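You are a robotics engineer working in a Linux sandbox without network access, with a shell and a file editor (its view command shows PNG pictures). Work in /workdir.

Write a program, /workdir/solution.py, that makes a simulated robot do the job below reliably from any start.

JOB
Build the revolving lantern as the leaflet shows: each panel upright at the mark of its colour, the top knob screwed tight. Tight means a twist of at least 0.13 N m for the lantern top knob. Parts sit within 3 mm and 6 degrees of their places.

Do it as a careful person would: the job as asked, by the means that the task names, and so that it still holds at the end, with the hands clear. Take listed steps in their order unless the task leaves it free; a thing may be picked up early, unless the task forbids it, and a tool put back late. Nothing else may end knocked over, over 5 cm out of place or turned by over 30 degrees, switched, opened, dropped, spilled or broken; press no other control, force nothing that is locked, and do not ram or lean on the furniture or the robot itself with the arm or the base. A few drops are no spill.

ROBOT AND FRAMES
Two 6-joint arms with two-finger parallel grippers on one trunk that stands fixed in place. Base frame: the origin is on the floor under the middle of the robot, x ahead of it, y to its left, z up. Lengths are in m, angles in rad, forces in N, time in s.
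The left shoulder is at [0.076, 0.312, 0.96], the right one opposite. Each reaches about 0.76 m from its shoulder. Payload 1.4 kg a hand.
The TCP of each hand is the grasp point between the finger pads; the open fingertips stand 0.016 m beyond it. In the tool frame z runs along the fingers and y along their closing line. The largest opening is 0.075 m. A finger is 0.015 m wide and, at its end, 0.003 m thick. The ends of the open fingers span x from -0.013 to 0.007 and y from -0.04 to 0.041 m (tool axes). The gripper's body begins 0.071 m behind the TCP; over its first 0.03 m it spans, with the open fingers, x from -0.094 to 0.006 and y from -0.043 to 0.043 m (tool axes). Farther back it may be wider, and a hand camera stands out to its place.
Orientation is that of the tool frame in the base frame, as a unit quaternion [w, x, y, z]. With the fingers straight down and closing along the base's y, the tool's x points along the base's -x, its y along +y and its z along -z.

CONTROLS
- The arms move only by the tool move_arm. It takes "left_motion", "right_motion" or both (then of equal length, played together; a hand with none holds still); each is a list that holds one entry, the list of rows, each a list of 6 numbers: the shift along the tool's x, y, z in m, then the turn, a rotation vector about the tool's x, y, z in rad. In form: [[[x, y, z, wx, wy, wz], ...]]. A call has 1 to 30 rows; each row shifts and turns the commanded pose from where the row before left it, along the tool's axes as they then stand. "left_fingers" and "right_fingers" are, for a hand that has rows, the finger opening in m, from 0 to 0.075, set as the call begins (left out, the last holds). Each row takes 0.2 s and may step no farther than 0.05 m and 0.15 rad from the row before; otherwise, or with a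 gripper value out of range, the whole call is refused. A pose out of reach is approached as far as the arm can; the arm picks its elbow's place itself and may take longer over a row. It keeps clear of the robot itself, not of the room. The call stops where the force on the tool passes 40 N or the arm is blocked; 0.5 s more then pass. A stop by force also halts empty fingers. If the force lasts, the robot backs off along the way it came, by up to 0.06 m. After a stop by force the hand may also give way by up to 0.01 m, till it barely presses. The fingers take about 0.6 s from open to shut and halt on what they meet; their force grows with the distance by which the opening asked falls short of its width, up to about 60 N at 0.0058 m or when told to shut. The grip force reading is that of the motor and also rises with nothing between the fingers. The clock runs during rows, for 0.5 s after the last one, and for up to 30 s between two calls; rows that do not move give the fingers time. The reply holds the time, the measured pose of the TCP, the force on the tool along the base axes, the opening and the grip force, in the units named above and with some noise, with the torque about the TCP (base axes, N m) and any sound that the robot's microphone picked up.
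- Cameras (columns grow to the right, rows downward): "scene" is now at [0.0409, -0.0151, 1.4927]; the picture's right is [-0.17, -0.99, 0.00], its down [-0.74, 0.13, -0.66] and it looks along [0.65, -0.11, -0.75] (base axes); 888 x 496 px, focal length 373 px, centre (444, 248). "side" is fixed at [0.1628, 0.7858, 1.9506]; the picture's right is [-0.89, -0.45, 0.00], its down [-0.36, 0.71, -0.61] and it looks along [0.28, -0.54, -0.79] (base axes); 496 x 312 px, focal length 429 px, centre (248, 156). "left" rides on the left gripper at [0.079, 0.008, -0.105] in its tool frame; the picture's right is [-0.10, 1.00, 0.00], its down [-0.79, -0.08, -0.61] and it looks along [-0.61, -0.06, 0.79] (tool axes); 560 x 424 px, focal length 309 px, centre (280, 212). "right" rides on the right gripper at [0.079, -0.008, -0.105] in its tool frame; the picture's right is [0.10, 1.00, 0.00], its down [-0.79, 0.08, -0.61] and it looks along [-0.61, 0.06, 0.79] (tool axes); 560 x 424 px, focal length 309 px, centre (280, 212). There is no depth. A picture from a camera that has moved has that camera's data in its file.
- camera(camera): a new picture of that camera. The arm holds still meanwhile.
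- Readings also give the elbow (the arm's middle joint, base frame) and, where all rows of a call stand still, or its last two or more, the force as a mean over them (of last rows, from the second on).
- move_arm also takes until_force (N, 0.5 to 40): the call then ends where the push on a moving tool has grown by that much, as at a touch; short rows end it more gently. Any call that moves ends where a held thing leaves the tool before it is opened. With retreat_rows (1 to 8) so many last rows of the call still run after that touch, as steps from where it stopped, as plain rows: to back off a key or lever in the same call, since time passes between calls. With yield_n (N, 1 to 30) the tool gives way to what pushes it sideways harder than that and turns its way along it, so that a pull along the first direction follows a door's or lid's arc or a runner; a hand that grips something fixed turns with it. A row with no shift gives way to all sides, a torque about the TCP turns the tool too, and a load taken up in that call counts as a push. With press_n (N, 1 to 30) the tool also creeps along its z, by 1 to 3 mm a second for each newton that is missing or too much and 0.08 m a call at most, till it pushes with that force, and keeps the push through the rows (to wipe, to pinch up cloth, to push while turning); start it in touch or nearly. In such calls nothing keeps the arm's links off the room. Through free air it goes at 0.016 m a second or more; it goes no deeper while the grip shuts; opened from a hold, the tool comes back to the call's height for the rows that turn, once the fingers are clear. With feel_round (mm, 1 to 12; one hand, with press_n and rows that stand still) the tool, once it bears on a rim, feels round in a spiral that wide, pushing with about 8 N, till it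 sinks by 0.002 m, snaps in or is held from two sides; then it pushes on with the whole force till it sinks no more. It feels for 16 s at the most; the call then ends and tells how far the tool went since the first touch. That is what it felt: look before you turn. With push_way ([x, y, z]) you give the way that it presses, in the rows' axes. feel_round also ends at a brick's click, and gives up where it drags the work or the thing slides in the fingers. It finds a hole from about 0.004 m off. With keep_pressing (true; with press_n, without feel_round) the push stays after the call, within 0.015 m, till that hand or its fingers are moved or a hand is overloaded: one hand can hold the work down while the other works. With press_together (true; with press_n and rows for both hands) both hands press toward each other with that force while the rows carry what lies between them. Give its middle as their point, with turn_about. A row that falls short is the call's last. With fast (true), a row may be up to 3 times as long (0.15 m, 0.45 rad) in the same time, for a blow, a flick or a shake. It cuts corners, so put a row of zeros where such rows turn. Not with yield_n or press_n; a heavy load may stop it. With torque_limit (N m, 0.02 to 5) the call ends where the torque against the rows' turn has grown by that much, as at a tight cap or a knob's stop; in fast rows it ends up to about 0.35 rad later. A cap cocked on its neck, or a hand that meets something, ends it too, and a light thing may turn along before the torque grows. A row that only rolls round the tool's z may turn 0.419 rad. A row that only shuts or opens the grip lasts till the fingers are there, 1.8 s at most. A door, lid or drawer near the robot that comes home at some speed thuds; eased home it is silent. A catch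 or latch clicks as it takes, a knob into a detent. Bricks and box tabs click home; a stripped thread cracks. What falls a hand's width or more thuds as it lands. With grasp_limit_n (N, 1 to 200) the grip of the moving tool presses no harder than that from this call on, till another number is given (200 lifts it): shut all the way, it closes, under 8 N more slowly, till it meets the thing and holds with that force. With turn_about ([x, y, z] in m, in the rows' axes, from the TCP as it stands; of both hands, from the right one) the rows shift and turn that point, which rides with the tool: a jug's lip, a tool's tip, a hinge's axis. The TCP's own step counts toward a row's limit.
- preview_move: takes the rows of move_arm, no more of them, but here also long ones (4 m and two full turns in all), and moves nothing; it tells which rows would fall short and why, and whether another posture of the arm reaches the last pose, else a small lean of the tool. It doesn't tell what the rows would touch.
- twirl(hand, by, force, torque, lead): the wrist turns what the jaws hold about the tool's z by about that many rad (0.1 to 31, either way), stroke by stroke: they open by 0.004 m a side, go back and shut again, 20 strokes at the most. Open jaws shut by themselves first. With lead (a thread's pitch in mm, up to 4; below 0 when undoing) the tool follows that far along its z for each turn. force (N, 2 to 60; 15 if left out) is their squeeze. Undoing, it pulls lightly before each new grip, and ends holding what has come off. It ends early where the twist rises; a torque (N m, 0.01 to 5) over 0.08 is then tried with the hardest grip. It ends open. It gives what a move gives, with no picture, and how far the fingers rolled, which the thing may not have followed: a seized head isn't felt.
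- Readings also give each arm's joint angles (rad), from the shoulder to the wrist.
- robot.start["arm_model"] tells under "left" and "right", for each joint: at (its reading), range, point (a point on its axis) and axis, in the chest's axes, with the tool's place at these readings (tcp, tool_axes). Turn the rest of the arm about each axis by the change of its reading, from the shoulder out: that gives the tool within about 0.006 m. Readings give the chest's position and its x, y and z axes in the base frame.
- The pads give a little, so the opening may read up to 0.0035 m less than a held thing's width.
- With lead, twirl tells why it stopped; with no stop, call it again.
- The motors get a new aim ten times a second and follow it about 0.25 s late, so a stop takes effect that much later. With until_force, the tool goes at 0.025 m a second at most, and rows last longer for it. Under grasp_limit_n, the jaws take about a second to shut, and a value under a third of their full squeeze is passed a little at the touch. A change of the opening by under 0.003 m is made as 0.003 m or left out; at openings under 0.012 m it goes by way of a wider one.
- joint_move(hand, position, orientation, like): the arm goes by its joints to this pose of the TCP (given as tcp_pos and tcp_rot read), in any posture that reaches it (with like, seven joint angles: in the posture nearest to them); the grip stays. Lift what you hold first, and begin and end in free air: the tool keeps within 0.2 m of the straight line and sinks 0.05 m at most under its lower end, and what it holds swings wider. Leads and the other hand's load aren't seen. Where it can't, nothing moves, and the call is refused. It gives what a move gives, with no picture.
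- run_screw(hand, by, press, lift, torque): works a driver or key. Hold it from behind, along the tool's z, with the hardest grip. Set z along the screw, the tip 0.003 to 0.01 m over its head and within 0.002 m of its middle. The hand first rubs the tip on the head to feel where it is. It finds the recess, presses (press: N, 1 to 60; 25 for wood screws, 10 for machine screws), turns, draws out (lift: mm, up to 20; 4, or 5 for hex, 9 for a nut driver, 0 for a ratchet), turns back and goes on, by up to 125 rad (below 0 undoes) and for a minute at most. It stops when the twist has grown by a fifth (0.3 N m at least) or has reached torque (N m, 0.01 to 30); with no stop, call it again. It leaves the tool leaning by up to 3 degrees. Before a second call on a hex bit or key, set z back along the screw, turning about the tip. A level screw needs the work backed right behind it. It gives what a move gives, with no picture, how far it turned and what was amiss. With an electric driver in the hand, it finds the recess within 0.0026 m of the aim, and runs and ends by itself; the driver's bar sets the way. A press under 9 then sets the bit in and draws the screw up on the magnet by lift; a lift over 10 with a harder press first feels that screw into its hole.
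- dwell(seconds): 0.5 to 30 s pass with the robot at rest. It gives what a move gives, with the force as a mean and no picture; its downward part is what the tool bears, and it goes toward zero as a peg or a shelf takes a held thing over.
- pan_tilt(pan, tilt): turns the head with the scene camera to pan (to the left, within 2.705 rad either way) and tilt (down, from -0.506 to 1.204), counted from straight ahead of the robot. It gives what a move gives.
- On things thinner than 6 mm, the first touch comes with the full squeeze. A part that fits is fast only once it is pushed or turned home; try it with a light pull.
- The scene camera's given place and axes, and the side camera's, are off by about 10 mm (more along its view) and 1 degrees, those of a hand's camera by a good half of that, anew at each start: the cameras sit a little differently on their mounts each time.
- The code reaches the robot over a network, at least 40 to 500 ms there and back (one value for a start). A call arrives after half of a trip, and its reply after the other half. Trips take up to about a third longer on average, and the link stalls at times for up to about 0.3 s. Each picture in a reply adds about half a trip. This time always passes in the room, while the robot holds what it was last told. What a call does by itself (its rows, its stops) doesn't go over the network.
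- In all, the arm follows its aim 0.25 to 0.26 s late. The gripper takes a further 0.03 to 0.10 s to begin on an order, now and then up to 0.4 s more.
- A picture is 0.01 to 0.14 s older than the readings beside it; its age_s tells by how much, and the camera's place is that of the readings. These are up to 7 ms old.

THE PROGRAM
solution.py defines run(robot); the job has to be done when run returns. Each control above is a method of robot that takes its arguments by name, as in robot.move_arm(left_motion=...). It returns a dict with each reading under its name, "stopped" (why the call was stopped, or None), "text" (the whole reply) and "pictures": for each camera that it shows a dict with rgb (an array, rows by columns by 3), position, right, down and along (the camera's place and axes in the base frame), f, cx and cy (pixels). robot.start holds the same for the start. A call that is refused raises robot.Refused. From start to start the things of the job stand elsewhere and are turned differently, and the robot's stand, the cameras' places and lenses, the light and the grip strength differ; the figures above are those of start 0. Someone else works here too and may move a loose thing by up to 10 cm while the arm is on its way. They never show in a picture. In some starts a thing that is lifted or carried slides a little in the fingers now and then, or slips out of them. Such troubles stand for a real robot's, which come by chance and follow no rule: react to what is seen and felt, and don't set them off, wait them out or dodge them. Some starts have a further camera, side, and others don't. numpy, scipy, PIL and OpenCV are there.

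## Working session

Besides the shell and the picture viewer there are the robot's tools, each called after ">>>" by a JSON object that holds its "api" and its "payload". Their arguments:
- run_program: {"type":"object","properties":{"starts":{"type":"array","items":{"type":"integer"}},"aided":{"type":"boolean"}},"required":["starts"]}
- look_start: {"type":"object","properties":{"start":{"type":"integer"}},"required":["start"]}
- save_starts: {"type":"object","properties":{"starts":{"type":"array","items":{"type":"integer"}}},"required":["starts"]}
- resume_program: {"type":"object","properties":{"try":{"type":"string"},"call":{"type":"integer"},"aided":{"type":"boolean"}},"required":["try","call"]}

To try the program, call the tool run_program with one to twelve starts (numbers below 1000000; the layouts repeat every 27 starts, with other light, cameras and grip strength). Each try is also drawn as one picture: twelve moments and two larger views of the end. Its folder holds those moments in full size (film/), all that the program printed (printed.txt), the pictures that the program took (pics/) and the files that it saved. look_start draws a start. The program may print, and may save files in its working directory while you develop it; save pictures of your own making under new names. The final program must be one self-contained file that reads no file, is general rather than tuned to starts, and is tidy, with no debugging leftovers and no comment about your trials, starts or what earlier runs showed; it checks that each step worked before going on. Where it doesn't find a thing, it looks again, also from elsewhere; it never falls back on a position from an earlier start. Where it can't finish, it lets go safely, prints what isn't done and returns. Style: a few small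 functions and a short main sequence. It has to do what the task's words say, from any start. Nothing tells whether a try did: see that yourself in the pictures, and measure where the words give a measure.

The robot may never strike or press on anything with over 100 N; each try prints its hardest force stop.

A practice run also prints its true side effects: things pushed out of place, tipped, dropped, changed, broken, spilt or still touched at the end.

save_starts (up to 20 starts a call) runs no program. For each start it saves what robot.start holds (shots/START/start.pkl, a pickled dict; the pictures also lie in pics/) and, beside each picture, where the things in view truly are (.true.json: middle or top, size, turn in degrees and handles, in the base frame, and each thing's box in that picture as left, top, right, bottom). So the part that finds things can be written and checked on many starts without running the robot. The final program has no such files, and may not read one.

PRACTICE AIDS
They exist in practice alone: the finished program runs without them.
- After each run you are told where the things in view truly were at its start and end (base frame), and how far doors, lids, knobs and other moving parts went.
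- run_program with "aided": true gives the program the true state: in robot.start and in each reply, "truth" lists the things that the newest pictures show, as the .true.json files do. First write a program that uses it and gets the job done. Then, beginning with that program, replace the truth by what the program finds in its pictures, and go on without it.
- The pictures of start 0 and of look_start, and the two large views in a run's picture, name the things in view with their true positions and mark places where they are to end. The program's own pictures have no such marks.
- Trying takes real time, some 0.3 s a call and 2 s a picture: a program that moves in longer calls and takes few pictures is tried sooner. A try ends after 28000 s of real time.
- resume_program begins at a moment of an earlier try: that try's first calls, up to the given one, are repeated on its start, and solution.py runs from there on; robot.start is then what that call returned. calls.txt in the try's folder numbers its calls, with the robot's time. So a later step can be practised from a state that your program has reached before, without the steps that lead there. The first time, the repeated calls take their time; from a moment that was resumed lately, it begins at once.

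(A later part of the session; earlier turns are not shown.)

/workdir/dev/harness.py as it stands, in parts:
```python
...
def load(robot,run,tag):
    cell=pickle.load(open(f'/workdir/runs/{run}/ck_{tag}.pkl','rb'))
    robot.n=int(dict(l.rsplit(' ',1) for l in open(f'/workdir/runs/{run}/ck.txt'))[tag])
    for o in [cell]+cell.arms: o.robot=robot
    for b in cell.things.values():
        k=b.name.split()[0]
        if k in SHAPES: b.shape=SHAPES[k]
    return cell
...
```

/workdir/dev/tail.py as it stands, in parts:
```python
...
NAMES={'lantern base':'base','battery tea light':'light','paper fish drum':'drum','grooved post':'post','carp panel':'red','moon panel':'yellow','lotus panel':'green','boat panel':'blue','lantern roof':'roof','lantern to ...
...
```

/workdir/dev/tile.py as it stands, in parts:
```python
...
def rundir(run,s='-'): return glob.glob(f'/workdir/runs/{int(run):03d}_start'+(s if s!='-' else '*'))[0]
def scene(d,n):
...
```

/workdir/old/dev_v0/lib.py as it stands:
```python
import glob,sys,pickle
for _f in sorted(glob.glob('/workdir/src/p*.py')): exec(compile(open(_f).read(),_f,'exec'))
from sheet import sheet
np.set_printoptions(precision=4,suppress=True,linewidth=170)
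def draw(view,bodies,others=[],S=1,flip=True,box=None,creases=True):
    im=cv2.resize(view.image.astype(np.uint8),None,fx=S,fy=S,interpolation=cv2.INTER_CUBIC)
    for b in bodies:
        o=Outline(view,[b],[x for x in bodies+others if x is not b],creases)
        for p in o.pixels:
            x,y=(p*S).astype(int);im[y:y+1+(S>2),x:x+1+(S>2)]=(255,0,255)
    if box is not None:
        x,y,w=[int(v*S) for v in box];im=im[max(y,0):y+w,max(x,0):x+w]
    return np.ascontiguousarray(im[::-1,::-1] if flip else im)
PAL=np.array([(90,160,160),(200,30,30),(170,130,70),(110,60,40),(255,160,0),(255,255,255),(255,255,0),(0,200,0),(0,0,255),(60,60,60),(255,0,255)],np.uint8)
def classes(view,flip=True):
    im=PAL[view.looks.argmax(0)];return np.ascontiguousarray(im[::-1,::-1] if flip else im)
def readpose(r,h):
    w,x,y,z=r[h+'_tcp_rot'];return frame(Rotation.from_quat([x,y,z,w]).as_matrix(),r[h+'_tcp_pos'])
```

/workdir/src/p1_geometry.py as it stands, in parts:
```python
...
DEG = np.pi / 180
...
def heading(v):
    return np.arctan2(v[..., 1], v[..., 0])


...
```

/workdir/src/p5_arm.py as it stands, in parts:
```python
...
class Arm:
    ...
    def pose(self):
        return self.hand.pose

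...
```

```bash
cd /workdir; grep -v "^  sight\|^  poke\|^ \[\|^  down" runs/030_start32/log.txt | cut -c1-130 | grep -v "TRUE base" | tail -n +9; cat /tmp/dall.txt | grep -v regrasp | grep -v "shift\| s$" | tr '\n' ' ' | sed 's/layout/\nlayout/g'
```

```text
 inspect knob True 0.87 [-0.7 -0.5 -0.   0.7 -0.2  0. ]
head [  7.7 -14.7  -2.6  -0.9  -0.4   0.2]
== survey  ok: call 48, view 18, 152 s, cpu 36
regrasp knob right 55 55 lean 90 [ 0.48 -0.2 ] True
 reach knob right tilt 55 change [ 0.6 -0.6 -1.8  0.   0.   0.2] 0.78
 inspect knob True 0.75 [-3.5  8.3 -3.5 -5.2  0.5  0.2]
regrasp knob right 20 50 lean 20 [ 0.48 -0.18] False
 reach knob right tilt 20 change [ 1.8  6.1  1.4  1.  -0.4 -2.8] 0.79
 inspect knob True 0.64 [   0.1   -0.5   -2.   -21.8   11.7 -124. ]
shift [-25.5  89.8   0.    0.    0.  -31.5] 0.01
 reach base left tilt 25 change [ 0.2  0.3  0.  -0.1 -0.3 -0. ] 0.86
 inspect base True 0.95 [-3.2  0.4 -0.7 -0.1 -0.2  0.5]
 reach light right tilt 0 change [ 1.5 -1.4  3.   0.1 -0.2  1.3] 0.97
  TRUE light [ -0. -27.] -43.0 0 [18. 49.]
== try_step light ok: call 129, view 35, 312 s, cpu 53
 reach drum right tilt 45 change [ 0.3  0.2  1.8 -2.8  0.2 -2.9] 0.76
  TRUE drum [0. 0.] -174.0 0 [ 62. 130.]
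== try_step drum ok: call 177, view 52, 396 s, cpu 63
 reach post 1 left tilt 15 change [1.8 1.5 4.5 0.3 0.3 1.2] 0.93
== try_step post 1 ok: call 209, view 61, 456 s, cpu 73
 reach post 2 left tilt 10 change [ 0.5 -0.5  0.1  0.1  0.   1.8] 0.9
== try_step post 2 ok: call 244, view 70, 527 s, cpu 81
 reach post 3 left tilt 10 change [-2.  -0.9  1.9 -0.3 -0.2 -0.8] 0.73
== try_step post 3 ok: call 286, view 79, 614 s, cpu 100
 reach post 4 left tilt 20 change [ 0.1 -1.3 -2.4  0.8 -0.5  3.4] 0.98
  TRUE post [ 56. -56.] -90.0 0 [ 10. 158.]
  TRUE post [-56. -57.] -89.0 0 [ 10. 158.]
  TRUE post [-56.  55.] 181.0 0 [ 10. 158.]
  TRUE post [55. 56.] -89.0 0 [ 10. 158.]
== try_step post 4 ok: call 324, view 90, 692 s, cpu 118
 reach green right tilt 65 change [-0.3  4.4  3.4 -1.5  0.3  3.5] 0.69
  wiggled 85 [ 0.4  1.5 87.6  0.4 -0.3  0. ]
  wiggled 80 [-0.1  0.4 76.4 -0.1 -0.2  0. ]
  wiggled 68 [ 0.6  0.1 66.6 -0.  -0.2 -0.1]
  wiggled -3 [ 1.3 -1.6  2.4 -0.3 -0.5 -0. ]
  TRUE green [-1. 55.] 180.0 0 [ 24. 143.]
== try_step green ok: call 386, view 103, 814 s, cpu 134
 reach yellow right tilt 55 change [ 1.5  4.7  0.2 -0.1 -0.1  0.1] 0.59
  TRUE yellow [56. -0.] -90.0 0 [ 24. 143.]
== try_step yellow ok: call 440, view 116, 918 s, cpu 150
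 reach blue right tilt 35 change [ 1.3 -0.5 -0.1  0.1 -0.  -0.7] 0.82
  wiggled -3 [-0.  -1.  -1.1  0.1 -0.2 -0.2]
  TRUE blue [-55.   0.] -90.0 0 [ 24. 143.]
== try_step blue ok: call 495, view 129, 1024 s, cpu 167
 reach red right tilt 35 change [ 0.   0.5 -0.3  0.2 -0.  -0.8] 0.87
  wiggled -3 [-1.2  0.4 -0.2  0.5 -0.2 -0. ]
  TRUE red [  1. -56.] 180.0 0 [ 24. 143.]
== try_step red ok: call 550, view 144, 1125 s, cpu 186
regrasp roof left 50 50 lean 0 [0.45 0.5 ] True
 reach roof left tilt 50 change [-1.2 -1.1 -0.8 -0.4 -0.3 -0.2] 0.92
 inspect roof True 1.0 [-1.3  1.1 -0.8  0.3  0.1  0.1]
 reach roof left tilt 20 change [ 0.4  0.8  2.4 -0.2 -0.1 -0.1] 0.91
Trying again: a post leans.
 reach tip right tilt 40 change [-1.4 -4.  -3.1 -0.   0.5  0.2] 0.68
  TRUE roof [ 0. -1.] 180.0 0 [144. 168.]
== try_step roof ok: call 628, view 163, 1292 s, cpu 209
 reach knob right tilt 25 change [ 0.2  0.   1.9  0.2 -0.1  0.8] 0.73
  TRUE knob [0. 0.] -166.0 0 [174. 207.]
== try_step knob ok: call 660, view 172, 1365 s, cpu 231
 reach knob left tilt 0 change [-1.   0.5  2.2 -0.3  0.3 -0. ] 0.93
  knob 0.9 174.4 [0.4182 0.0854] -4.4
  stroke 31 0.07 [ -0.5   0.3 186.2]
  knob 0.85 174.2 [0.4178 0.0836] -4.4
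  knob 0.84 174.2 [0.4178 0.0856] -4.4
  stroke 31 0.13 [  0.4   0.6 186.6]
  knob 0.83 173.0 [0.4178 0.0842] -4.2
  knob 0.87 173.8 [0.4183 0.0861] -4.2
  stroke 31 0.06 [ -1.4  -0.3 187.8]
  knob 0.81 173.1 [0.419  0.0851] -3.6
  knob 0.91 173.3 [0.4185 0.0861] -3.8
  stroke 31 0.05 [ -1.9  -0.9 187. ]
  knob 0.81 171.4 [0.4187 0.085 ] -4.1
  knob 0.86 172.1 [0.418  0.0866] -4.0
  stroke 31 0.03 [ -2.   -1.1 186.7]
  knob 0.84 171.3 [0.4189 0.0852] -4.1
  knob 0.9 171.7 [0.418  0.0851] -4.3
  stroke 31 0.07 [  0.7   1.9 187.3]
  knob 0.85 170.6 [0.4178 0.0837] -4.3
  knob 0.86 171.3 [0.4179 0.0853] -4.4
  stroke 31 0.1 [  1.    1.7 186.5]
  knob 0.84 170.4 [0.4172 0.0836] -4.4
  knob 0.87 170.4 [0.4188 0.086 ] -4.3
  stroke 31 0.09 [  0.2   1.6 185.8]
  knob 0.84 169.8 [0.4177 0.0839] -4.2
  knob 0.88 170.0 [0.4177 0.0853] -4.5
  stroke 31 0.1 [  0.2   1.1 185.5]
  knob 0.85 169.0 [0.418 0.084] -4.5
  knob 0.92 169.4 [0.4176 0.0856] -4.4
['stopped in row 22 (left hand): the torque grew by the amount asked; the commanded pose is now the measured one']
  stroke 31 -0.05 [ -3.8  -1.4 187.9]
  knob 0.81 167.2 [0.4166 0.0854] -3.5
  knob 0.89 169.1 [0.4164 0.0845] -3.3
  twist 0.015 0.09 0.014
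  twist 0.03 0.17 0.028
  twist 0.045 0.2 0.033
  twist 0.06 0.21 0.031
  twist 0.075 0.18 0.03
  twist 0.09 0.23 0.035
  twist 0.105 0.24 0.034
  twist 0.12 0.25 0.031
  twist 0.135 0.22 0.029
  twist 0.15 0.25 0.036
  twist 0.165 0.26 0.037
  twist 0.18 0.26 0.036
  twist 0.195 0.27 0.036
  knob 0.88 168.8 [0.4167 0.0844] -3.9
['stopped in row 2 (left hand): the torque grew by the amount asked; the commanded pose is now the measured one']
  stroke 31 -0.11 [ -0.1   0.1 188.5]
  knob 0.91 169.2 [0.4169 0.086 ] -3.6
  knob 0.87 168.6 [0.417  0.0869] -3.7
  twist 0.015 0.13 0.029
  twist 0.03 0.24 0.043
  twist 0.045 0.22 0.051
  twist 0.06 0.2 0.05
  twist 0.075 0.23 0.048
  twist 0.09 0.26 0.049
  twist 0.105 0.28 0.049
  twist 0.12 0.15 0.045
  twist 0.135 0.19 0.046
  twist 0.15 0.26 0.046
  twist 0.165 0.3 0.054
  twist 0.18 0.31 0.057
  twist 0.195 0.25 0.049
  TRUE knob [0. 0.] 168.0 0 [168. 201.]
== tighten knob ok: call 797, view 198, 1720 s, cpu 255
== stand_clear  ok: call 798, view 198, 1724 s, cpu 255
The lantern is built and its knob is tight.

layout 0    lantern [0.34 0.04] -5    arc 31 
layout 1    lantern [ 0.34 -0.04] -5    arc 31 
layout 2    lantern [ 0.34 -0.04] -5    arc 31 
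layout 3    lantern [ 0.34 -0.04] -5    arc 31 
layout 4    Trying again: there is no place to watch from.    lantern [ 0.34 -0.04] -5    arc 31 
layout 5    lantern [ 0.34 -0.04] -5    arc 31 
layout 6    lantern [ 0.34 -0.04] -5    arc 31 
layout 7    lantern [0.47 0.05] -4    arc 31 
layout 8    lantern [ 0.34 -0.04] -5    arc 31 
layout 9    Trying again: the right arm finds no free way.    FAILED light [ 0.33  -0.22   0.756]    lantern [ 0.5  -0.11] -9    Trying again: 'knob'.    Trying again: 'knob'.    Trying again: 'knob'.    FAILED drum [ 0.676 -0.06   0.774]    Trying again: 'knob'.    Trying again: 'knob'.    Trying again: 'knob'.    FAILED post 1 [0.457 0.105 0.824]    Trying again: 'knob'.    Trying again: 'knob'.    Trying again: 'knob'.    FAILED post 2 [0.461 0.153 0.824]    Trying again: 'knob'.    Trying again: 'knob'.    Trying again: 'knob'.    FAILED post 3 [0.466 0.201 0.824]    Trying again: 'knob'.    Trying again: 'knob'.    Trying again: 'knob'.    FAILED post 4 [0.471 0.248 0.824]    Trying again: 'knob'.    Trying again: 'knob'.    Trying again: 'knob'.    FAILED green [ 0.477 -0.37   0.805]    Trying again: 'knob'.    Trying again: 'knob'.    Trying again: 'knob'.    FAILED yellow [ 0.385 -0.399  0.805]    Trying again: 'knob'.    Trying again: 'knob'.    Trying again: 'knob'.    FAILED blue [ 0.433 -0.384  0.805]    Trying again: 'knob'.    Trying again: 'knob'.    Trying again: 'knob'.    FAILED red [ 0.528 -0.354  0.805]    Trying again: 'knob'.    Trying again: 'knob'.    Trying again: 'knob'.    FAILED roof [0.652 0.144 0.752]    Trying again: 'knob'.    Trying again: 'knob'.    Trying again: 'knob'. Traceback (most recent call last):   File "/workdir/dev/dry.py", line 36, in <module>     for s in eval(sys.argv[1]): dry(s)                                 ~~~^^^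   File "/workdir/dev/dry.py", line 28, in dry     if not persist(c,try_step,step,tries=3) : print('   FAILED',step.name,c.things[step.name].middle.round(3));                                                                           ~~~~~~~~^^^^^^^^^^^ KeyError: 'knob' 
```

```bash
cd /workdir; cat runs/030_start39/log.txt | cut -c1-150; cat runs/030_start39/views.txt | tr '\n' ';'
```

```text
== raise_arms  ok: call 3, view 0, 8 s, cpu 5
calibration 5.4 [array([ 1.1,  0.8,  0.2,  2.2,  2.6, -2. ]), array([ 0.3,  0.4, -0.4, -0.6,  0.2, -0.2])] [ 0.405  -0.1185  0.74  ] 92.24375033157861
head [ 3.4 -8.3  6.8  1.4 -0.2 -0.3]
 inspect stand True 0.89 [ 0.4 10.7 -6.   1.5 -1.1  0.4]
 inspect rack True 0.91 [ 7.2  6.3 -2.8  1.2 -0.8 -0.4]
 inspect roof True 0.99 [ 6.9  8.5 -4.9  0.4 -1.3  0. ]
 inspect drum True 0.92 [ 0.8 -1.8 -3.   0.2 -0.2  1.8]
 inspect light True 0.86 [-1.4  2.4 -6.5  0.  -0.2  2. ]
 inspect knob True 0.86 [-2.  -0.1 -2.7 -4.8  0.1  0. ]
head [17.5  3.4 -3.5  0.1 -1.4 -0.4]
== survey  ok: call 49, view 18, 155 s, cpu 36
 [base 0.89/269 1] [stand 0.83/231 2] [rack 0.76/311 1] [roof 0.98/128 0] [drum 0.89/45 6] [light 0.81/17 2] [knob 0.80/13 6]
regrasp knob right 45 45 lean 90 [ 0.46 -0.51] True
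 reach knob right tilt 45 change [ 0.2 -1.4  0.3 -0.2  0.  -0.1] 0.86
Trying again: the knob was not between the fingers.
 inspect knob True 0.86 [-2.2 -3.5 -2.1  1.3  0.4 -0. ]
 [base 0.89/269 1] [stand 0.83/231 2] [rack 0.76/311 1] [roof 0.98/128 0] [drum 0.89/45 6] [light 0.83/17 2] [knob 0.74/13 6]
regrasp knob right 40 40 lean 90 [ 0.45 -0.52] True
 reach knob right tilt 40 change [ 1.8 -1.4 -1.6  0.3  0.1  1. ] 0.76
Trying again: the knob was not between the fingers.
 inspect knob True 0.84 [ 1.4 -0.1 -2.1  1.4 -0.7  0.1]
 [base 0.89/269 1] [stand 0.84/230 2] [rack 0.76/311 1] [roof 0.98/128 0] [drum 0.90/45 6] [light 0.83/17 2] [knob 0.79/13 7]
regrasp knob right 40 40 lean 90 [ 0.45 -0.52] True
 reach knob right tilt 40 change [-0.5  0.5  1.  -0.9  0.1 -0.5] 0.8
Trying again: the knob was not between the fingers.
 inspect knob True 0.84 [-0.8 -0.5 -5.2 -0.1 -0.5 -0.1]
 [base 0.89/269 2] [stand 0.83/231 2] [rack 0.76/311 1] [roof 0.98/128 0] [drum 0.90/45 6] [light 0.81/17 2] [knob 0.38/13 1]
regrasp knob right 50 50 lean 90 [ 0.47 -0.5 ] True
 reach knob right tilt 50 change [ -0.7  -3.1   7.  -20.7   0.2 -17.4] 0.72
 inspect knob True 0.8 [  0.9  -6.7   6.4 -26.2   0.2  -0.3]
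Trying again: the knob is not where it was.
 [base 0.88/269 1] [stand 0.83/231 2] [rack 0.75/311 1] [roof 0.98/128 0] [drum 0.89/45 6] [light 0.79/17 2] [knob 0.38/13 1]
regrasp knob right 50 51 lean 90 [ 0.47 -0.5 ] True
 reach knob right tilt 50 change [ -0.3  -0.3   6.2 -19.1   0.2 -16.1] 0.68
 inspect knob True 0.87 [  2.3  -6.1   6.5 -25.5  -0.4  -0.4]
Trying again: the knob is not where it was.
 [base 0.89/269 2] [stand 0.84/231 2] [rack 0.77/311 1] [roof 0.98/128 0] [drum 0.89/45 6] [light 0.83/17 2] [knob 0.74/13 9]
regrasp knob right 50 50 lean 90 [ 0.47 -0.5 ] True
 reach knob right tilt 50 change [ -0.8  -1.7   7.8 -20.3   0.2 -17.2] 0.69
 inspect knob True 0.86 [  3.4  -6.7   6.5 -26.4  -0.2  -0.3]
Trying again: the knob is not where it was.
 [base 0.89/269 1] [stand 0.83/231 2] [rack 0.76/311 1] [roof 0.98/128 0] [drum 0.89/45 6] [light 0.80/17 2] [knob 0.36/13 0]
regrasp knob right 50 50 lean 90 [ 0.47 -0.5 ] True
 reach knob right tilt 50 change [ -1.2  -2.6   6.4 -18.5   0.4 -15.6] 0.67
 inspect knob True 0.88 [  1.1  -5.1   6.7 -24.6  -0.4  -0.3]
Trying again: the knob is not where it was.
 [base 0.89/269 2] [stand 0.84/230 2] [rack 0.76/311 1] [roof 0.98/128 0] [drum 0.88/45 6] [light 0.84/17 2] [knob 0.38/13 0]
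regrasp knob right 50 50 lean 90 [ 0.47 -0.5 ] True
 reach knob right tilt 50 change [  0.9  -3.    5.5 -17.8   0.5 -15. ] 0.65
 inspect knob True 0.81 [  1.5  -4.6   2.4 -22.9  -0.4  -0.3]
Trying again: the knob is not where it was.
  TRUE base [0.403, -0.124, 0.83] 91.0 0 [  0. 180.]
== try_step light FAILED: call 118, view 42, 325 s, cpu 57
== stand_clear  ok: call 119, view 42, 331 s, cpu 57
Not done: fitting light, fitting drum, fitting post 1, fitting post 2, fitting post 3, fitting post 4, fitting green, fitting yellow, fitting blue, fi
0 survey call 4;1 calibrate call 6;2 calibrate call 8;3 calibrate call 11;4 calibrate call 13;5 calibrate call 16;6 calibrate call 19;7 calibrate call 21;8 calibrate call 23;9 calibrate call 25;10 calibrate call 27;11 survey call 30;12 inspect stand call 32;13 inspect rack call 35;14 inspect roof call 38;15 inspect drum call 41;16 inspect light call 44;17 inspect knob call 47;18 look over call 50;19 reach knob call 52;20 inspect knob call 61;21 look over call 63;22 reach knob call 65;23 inspect knob call 75;24 look over call 77;25 reach knob call 79;26 inspect knob call 88;27 look over call 90;28 reach knob call 92;29 inspect knob call 94;30 look over call 96;31 reach knob call 98;32 inspect knob call 100;33 look over call 102;34 reach knob call 104;35 inspect knob call 106;36 look over call 108;37 reach knob call 110;38 inspect knob call 112;39 look over call 114;40 reach knob call 116;41 inspect knob call 118;
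```

```bash
cd /workdir/dev; python3 - <<'E'
from tile import *
d=rundir(30,'32')
for n in range(188,198):
    k=pickle.load(open(f'{d}/v/{n:03d}.pkl','rb'))
    T={NAMES.get(t['name']):t for t in k['truth']}
    print(k['label'],T['base']['yaw'],T['base']['tilt'],T['knob']['yaw'],T['knob']['foot_top_z'],T['roof']['foot_top_z'],T['roof']['yaw'])
d=rundir(30,'39')
for n in (17,19,20,22,23,25,26,28,29,31,32):
    k,v,c=scene(d,n)
    T={NAMES.get(t['name']):t for t in k['truth']};kb=c.things['knob']
    print(k['label'],T['knob']['centre'],T['knob']['yaw'],T['knob']['tilt'],'est',kb.middle,round(heading(-kb.pose[:3,2])/DEG), 'base',T.get('base',{}).get('centre'),c.things['base'].middle)
E
python3 tile.py 30 39 19,20,22,26,28,29 knob,140,15
```

```text
188 knob gap call 729 -4.0 0 59.0 [0.91, 0.943] [0.884, 0.908] 176.0
189 knob gap call 735 -4.0 0 -165.0 [0.909, 0.942] [0.884, 0.908] 176.0
190 knob gap call 738 -4.0 0 -165.0 [0.909, 0.942] [0.884, 0.908] 176.0
191 knob gap call 743 -4.0 0 -30.0 [0.908, 0.941] [0.884, 0.908] 176.0
192 knob gap call 746 -4.0 0 -30.0 [0.908, 0.941] [0.884, 0.908] 176.0
193 knob gap call 751 -3.0 0 177.0 [0.908, 0.941] [0.884, 0.908] 177.0
194 knob gap call 753 -3.0 0 177.0 [0.908, 0.941] [0.884, 0.908] 177.0
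195 knob gap call 772 -3.0 0 170.0 [0.908, 0.941] [0.884, 0.908] 177.0
196 knob gap call 777 -3.0 0 172.0 [0.908, 0.941] [0.884, 0.908] 177.0
197 knob gap call 779 -3.0 0 172.0 [0.908, 0.941] [0.884, 0.908] 177.0
17 inspect knob call 47 [0.649, -0.081, 0.753] -43.0 89 est [ 0.6511 -0.072   0.7506] -42 base [0.403, -0.124, 0.83] [ 0.405  -0.1185  0.8297]
19 reach knob call 52 [0.649, -0.081, 0.753] -43.0 89 est [ 0.652  -0.073   0.7524] -42 base [0.403, -0.124, 0.83] [ 0.405  -0.1185  0.8297]
20 inspect knob call 61 [0.647, -0.088, 0.753] -119.0 85 est [ 0.651  -0.0773  0.7507] -40 base [0.403, -0.124, 0.83] [ 0.405  -0.1185  0.8297]
22 reach knob call 65 [0.647, -0.088, 0.753] -119.0 85 est [ 0.6499 -0.0799  0.7529] -41 base [0.403, -0.124, 0.83] [ 0.405  -0.1185  0.8297]
23 inspect knob call 75 [0.649, -0.089, 0.753] -118.0 85 est [ 0.6512 -0.0816  0.7541] -40 base [0.403, -0.124, 0.83] [ 0.405  -0.1185  0.8297]
25 reach knob call 79 [0.649, -0.089, 0.753] -118.0 85 est [ 0.6516 -0.0805  0.7523] -39 base [0.403, -0.124, 0.83] [ 0.405  -0.1185  0.8297]
26 inspect knob call 88 [0.65, -0.09, 0.753] -117.0 85 est [ 0.6553 -0.0842  0.7519] -39 base [0.403, -0.124, 0.83] [ 0.405  -0.1185  0.8297]
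28 reach knob call 92 [0.65, -0.09, 0.753] -117.0 85 est [ 0.6593 -0.0873  0.7488] -12 base [0.403, -0.124, 0.83] [ 0.405  -0.1185  0.8297]
29 inspect knob call 94 [0.65, -0.09, 0.753] -117.0 85 est [ 0.6548 -0.0858  0.7498] -38 base [0.403, -0.124, 0.83] [ 0.405  -0.1185  0.8297]
31 reach knob call 98 [0.65, -0.09, 0.753] -117.0 85 est [ 0.6592 -0.0861  0.7491] -13 base [0.403, -0.124, 0.83] [ 0.405  -0.1185  0.8297]
32 inspect knob call 100 [0.65, -0.09, 0.753] -117.0 85 est [ 0.6547 -0.0841  0.7514] -39 base [0.403, -0.124, 0.83] [ 0.405  -0.1185  0.8297]
```

View /tmp/a.jpg

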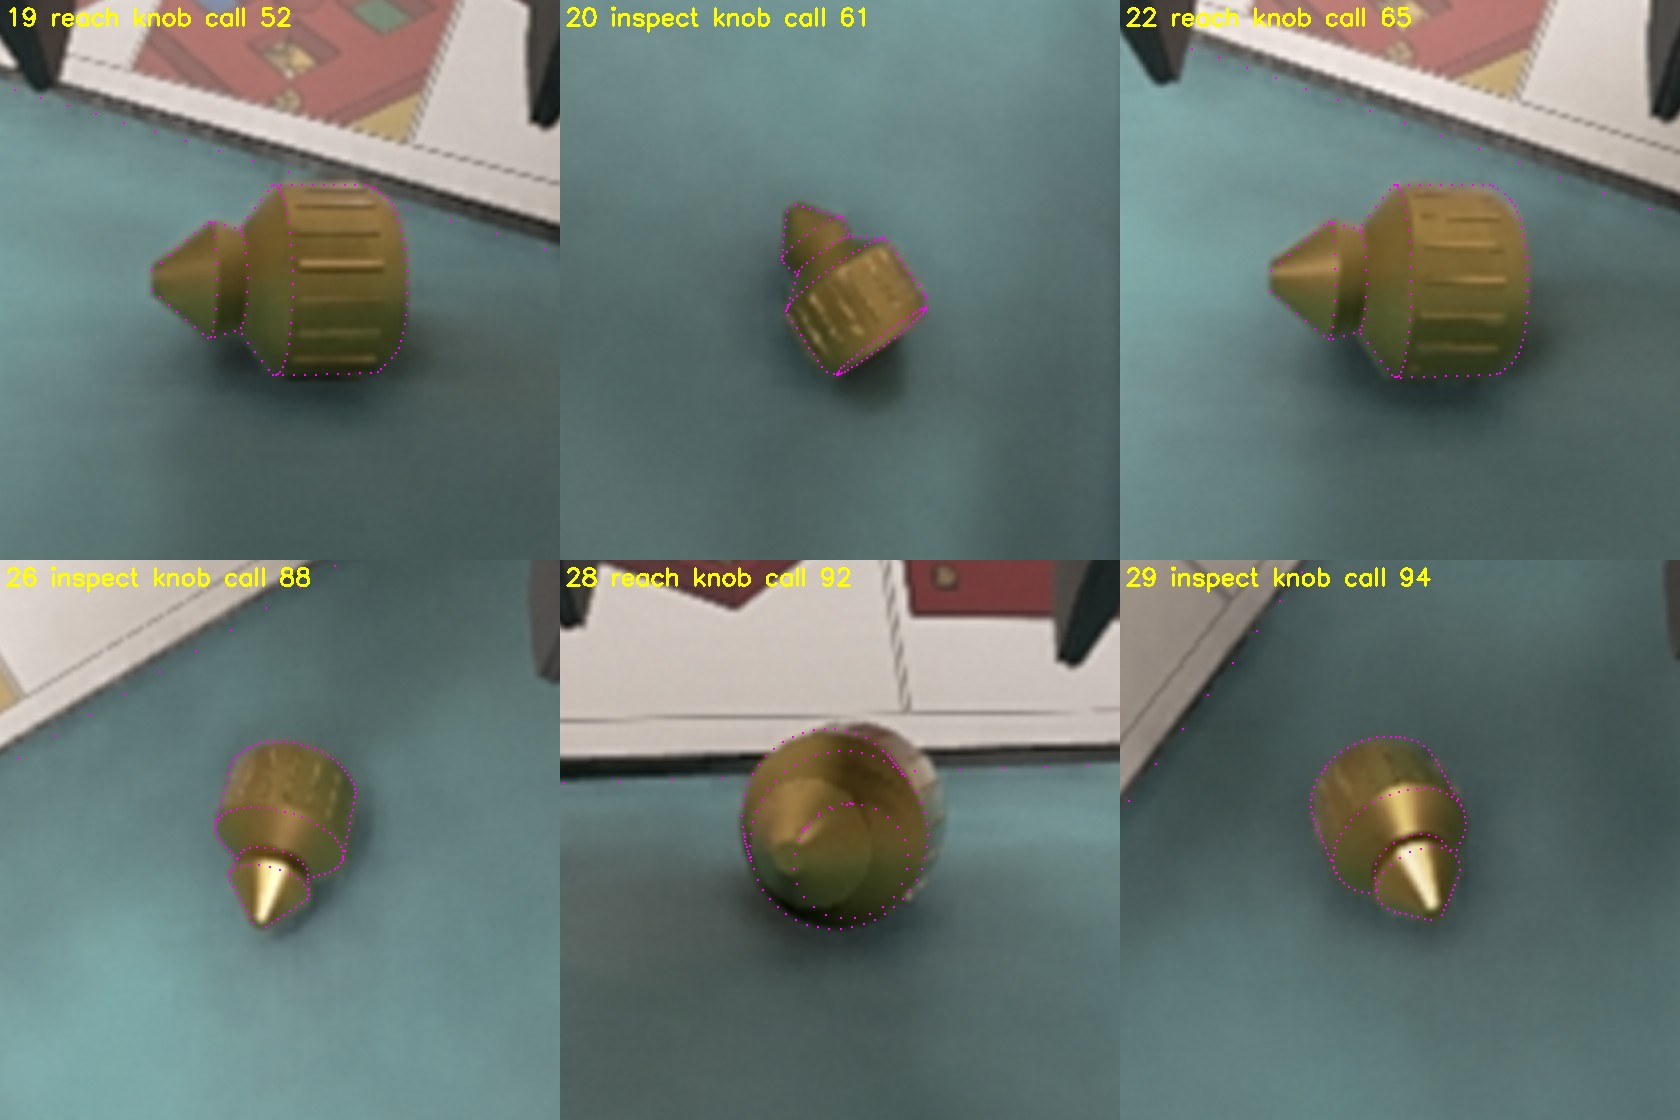

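```bash
cd /workdir; grep -v "^  sight\|^  poke\|^ \[\|^  down" runs/030_start43/log.txt | cut -c1-130 | grep -v "TRUE base" | sed -n '10,60p'; echo; sed -n '/try_step yellow/,$p' runs/030_start43/log.txt | cut -c1-170 | head -24
```

```text
head [12.4 -1.9  4.7 -0.1 -0.8  0.3]
== survey  ok: call 48, view 18, 157 s, cpu 38
regrasp knob right 53 53 lean 90 [ 0.44 -0.46] True
 reach knob right tilt 53 change [ 0.4 -0.5 -0.7  0.8  0.   0.3] 0.76
 inspect knob True 0.81 [ 1.6  3.8 -2.7 -0.3  0.1  0.4]
regrasp knob right 35 35 lean 20 [ 0.42 -0.5 ] False
 reach knob right tilt 35 change [-1.7 -0.8  1.  -1.   0.  -1.5] 0.33
 inspect knob True 0.64 [ -1.6  -0.   -0.6 -10.8  17.9 -60.6]
shift [-70.8 -89.    0.    0.    0.  -20.3] 0.01
 reach base left tilt 30 change [-0.9  1.1 -1.3  0.2 -0.5  0.3] 0.96
 inspect base True 0.91 [ 0.1 -5.7 -0.   0.8 -0.5  0.7]
 reach light left tilt 15 change [ 0.8 -1.5  1.2 -0.1 -0.4  0.8] 0.94
Trying again: the left arm finds no free way.
  TRUE light [ -1. -25.] -35.0 1 [17. 48.]
== try_step light ok: call 139, view 35, 378 s, cpu 77
 reach drum left tilt 55 change [-2.3  0.5  0.7  2.9 -0.1  2.5] 0.73
  TRUE drum [ 0. -1.] 200.0 1 [ 61. 130.]
== try_step drum ok: call 195, view 54, 485 s, cpu 90
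 reach post 1 left tilt 20 change [ 0.1  3.   3.6  0.8  0.  -0.2] 0.94
== try_step post 1 ok: call 229, view 63, 552 s, cpu 99
 reach post 2 left tilt 15 change [ 1.3 -0.7 -0.4  0.5 -0.3  2.7] 0.93
== try_step post 2 ok: call 266, view 72, 630 s, cpu 111
 reach post 3 left tilt 10 change [-0.5 -1.   1.9 -0.4 -0.1 -0.6] 0.78
== try_step post 3 ok: call 301, view 81, 705 s, cpu 123
 reach post 4 left tilt 10 change [ 0.8 -1.7 -0.9  0.1 -0.4  3.8] 0.96
  TRUE post [ 56. -56.] 1.0 1 [  8. 157.]
  TRUE post [-55. -56.] 270.0 1 [  8. 157.]
  TRUE post [-56.  56.] 1.0 1 [ 10. 158.]
  TRUE post [56. 56.] 0.0 1 [ 10. 158.]
== try_step post 4 ok: call 332, view 90, 776 s, cpu 138
 reach green right tilt 55 change [-0.1 -2.   4.4  1.8 -1.3 -1.7] 0.74
  TRUE green [-1. 56.] 180.0 1 [ 24. 143.]
== try_step green ok: call 390, view 103, 894 s, cpu 155
 reach yellow right tilt 40 change [ 1.8  0.1  1.1 -0.5  0.1 -0.4] 0.88
  TRUE yellow [55.  1.] 90.0 1 [ 22. 143.]
== try_step yellow ok: call 445, view 116, 995 s, cpu 165
 reach blue right tilt 45 change [ 0.3 -0.5  0.5 -0.1  0.1  0. ] 0.88
  wiggled 17 [-3.8  0.2 35.8 -0.4  1.  -0.5]
Trying again: a post leans.
 reach tip left tilt 15 change [-2.5  2.7 -1.5 -0.3 -0.  -0. ] 0.65
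regrasp blue right 7 45 lean 90 [ 0.5  -0.48] False
 inspect blue False 0.06 [-0.  0.  0.  0. -0.  0.]
 inspect blue False 0.09 [-0.  0.  0.  0. -0.  0.]
 inspect blue False 0.27 [  -0.2 -118.8   77.   -84.6    1.    -1.2]
 inspect blue False 0.07 [ 0.  0.  0. -0. -0.  0.]
 inspect blue False 0.22 [ 0.  0.  0. -0. -0.  0.]
 inspect blue False 0.33 [ 0.  0.  0. -0. -0.  0.]
 inspect blue False 0.04 [-0. -0.  0.  0.  0.  0.]
 inspect blue False 0.14 [-0. -0.  0.  0.  0.  0.]
 inspect blue False 0.25 [-0. -0.  0.  0.  0.  0.]
Trying again: the blue is nowhere to be seen.

== try_step yellow ok: call 445, view 116, 995 s, cpu 165
 [base 0.78/398 0] [stand 0.94/64 3] [rack 0.83/171 6] [roof 0.97/116 1] [knob 0.90/14 9]
 reach blue right tilt 45 change [ 0.3 -0.5  0.5 -0.1  0.1  0. ] 0.88
  sight 0.87 0.89 slid [-1.7  0.1  0.1  0.1 -0.2  0.1] base [0.4 1.6 2. ] miss [  2.5   1.1 154.7  -0.1  -0.4  -0.1] []
  sight 0.86 0.88 slid [ 0.4 -0.   0.1  0.  -0.1  0. ] base [-0.5  0.9  0.9] miss [  2.3   0.2 141.4   0.2  -0.    0. ] []
  sight 0.86 0.88 slid [ 0. -0.  0.  0. -0.  0.] base [1.4 1.  0.1] miss [  1.8  -0.8 140.7   0.4  -0.    0.2] []
  poke 134 [ -0.3   0.1 139.7] 6 [ -0.7   0.9 128.4   0.    0.2   0.1]
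  sight 0.85 0.87 slid [ 0.1  0.   0.1 -0.  -0.  -0. ] base [-0.7 -0.5 -0. ] miss [ -0.6   1.3 126.7   0.2   0.2   0.2] []
  poke 120 [ -0.1   0.1 123.5] 3.5 [  0.7   1.6 112.5   0.4  -0.3  -0.1]
  sight 0.85 0.9 slid [ 0.3 -0.  -0.5 -0.  -0.1 -0. ] base [-0.8 -0.2 -0.6] miss [ 0.3 -0.  92.5 -0.  -0.1 -0.2] []
  wiggled 17 [-3.8  0.2 35.8 -0.4  1.  -0.5]
  sight 0.7 0.93 slid [-0.7  0.  -0.5  0.   0.4 -0. ] base [ 1.1 -0.2 -0.9] miss [-3.8 -1.  36.5 -0.3  0.8 -0.5] [3.7]
Trying again: a post leans.
 [base 0.77/401 2] [stand 0.95/64 3] [rack 0.87/119 6] [roof 0.97/116 1] [knob 0.90/14 9]
 reach tip left tilt 15 change [-2.5  2.7 -1.5 -0.3 -0.  -0. ] 0.65
regrasp blue right 7 45 lean 90 [ 0.5  -0.48] False
 inspect blue False 0.06 [-0.  0.  0.  0. -0.  0.]
 inspect blue False 0.09 [-0.  0.  0.  0. -0.  0.]
 inspect blue False 0.27 [  -0.2 -118.8   77.   -84.6    1.    -1.2]
 inspect blue False 0.07 [ 0.  0.  0. -0. -0.  0.]
 inspect blue False 0.22 [ 0.  0.  0. -0. -0.  0.]
 inspect blue False 0.33 [ 0.  0.  0. -0. -0.  0.]
 inspect blue False 0.04 [-0. -0.  0.  0.  0.  0.]
 inspect blue False 0.14 [-0. -0.  0.  0.  0.  0.]
```

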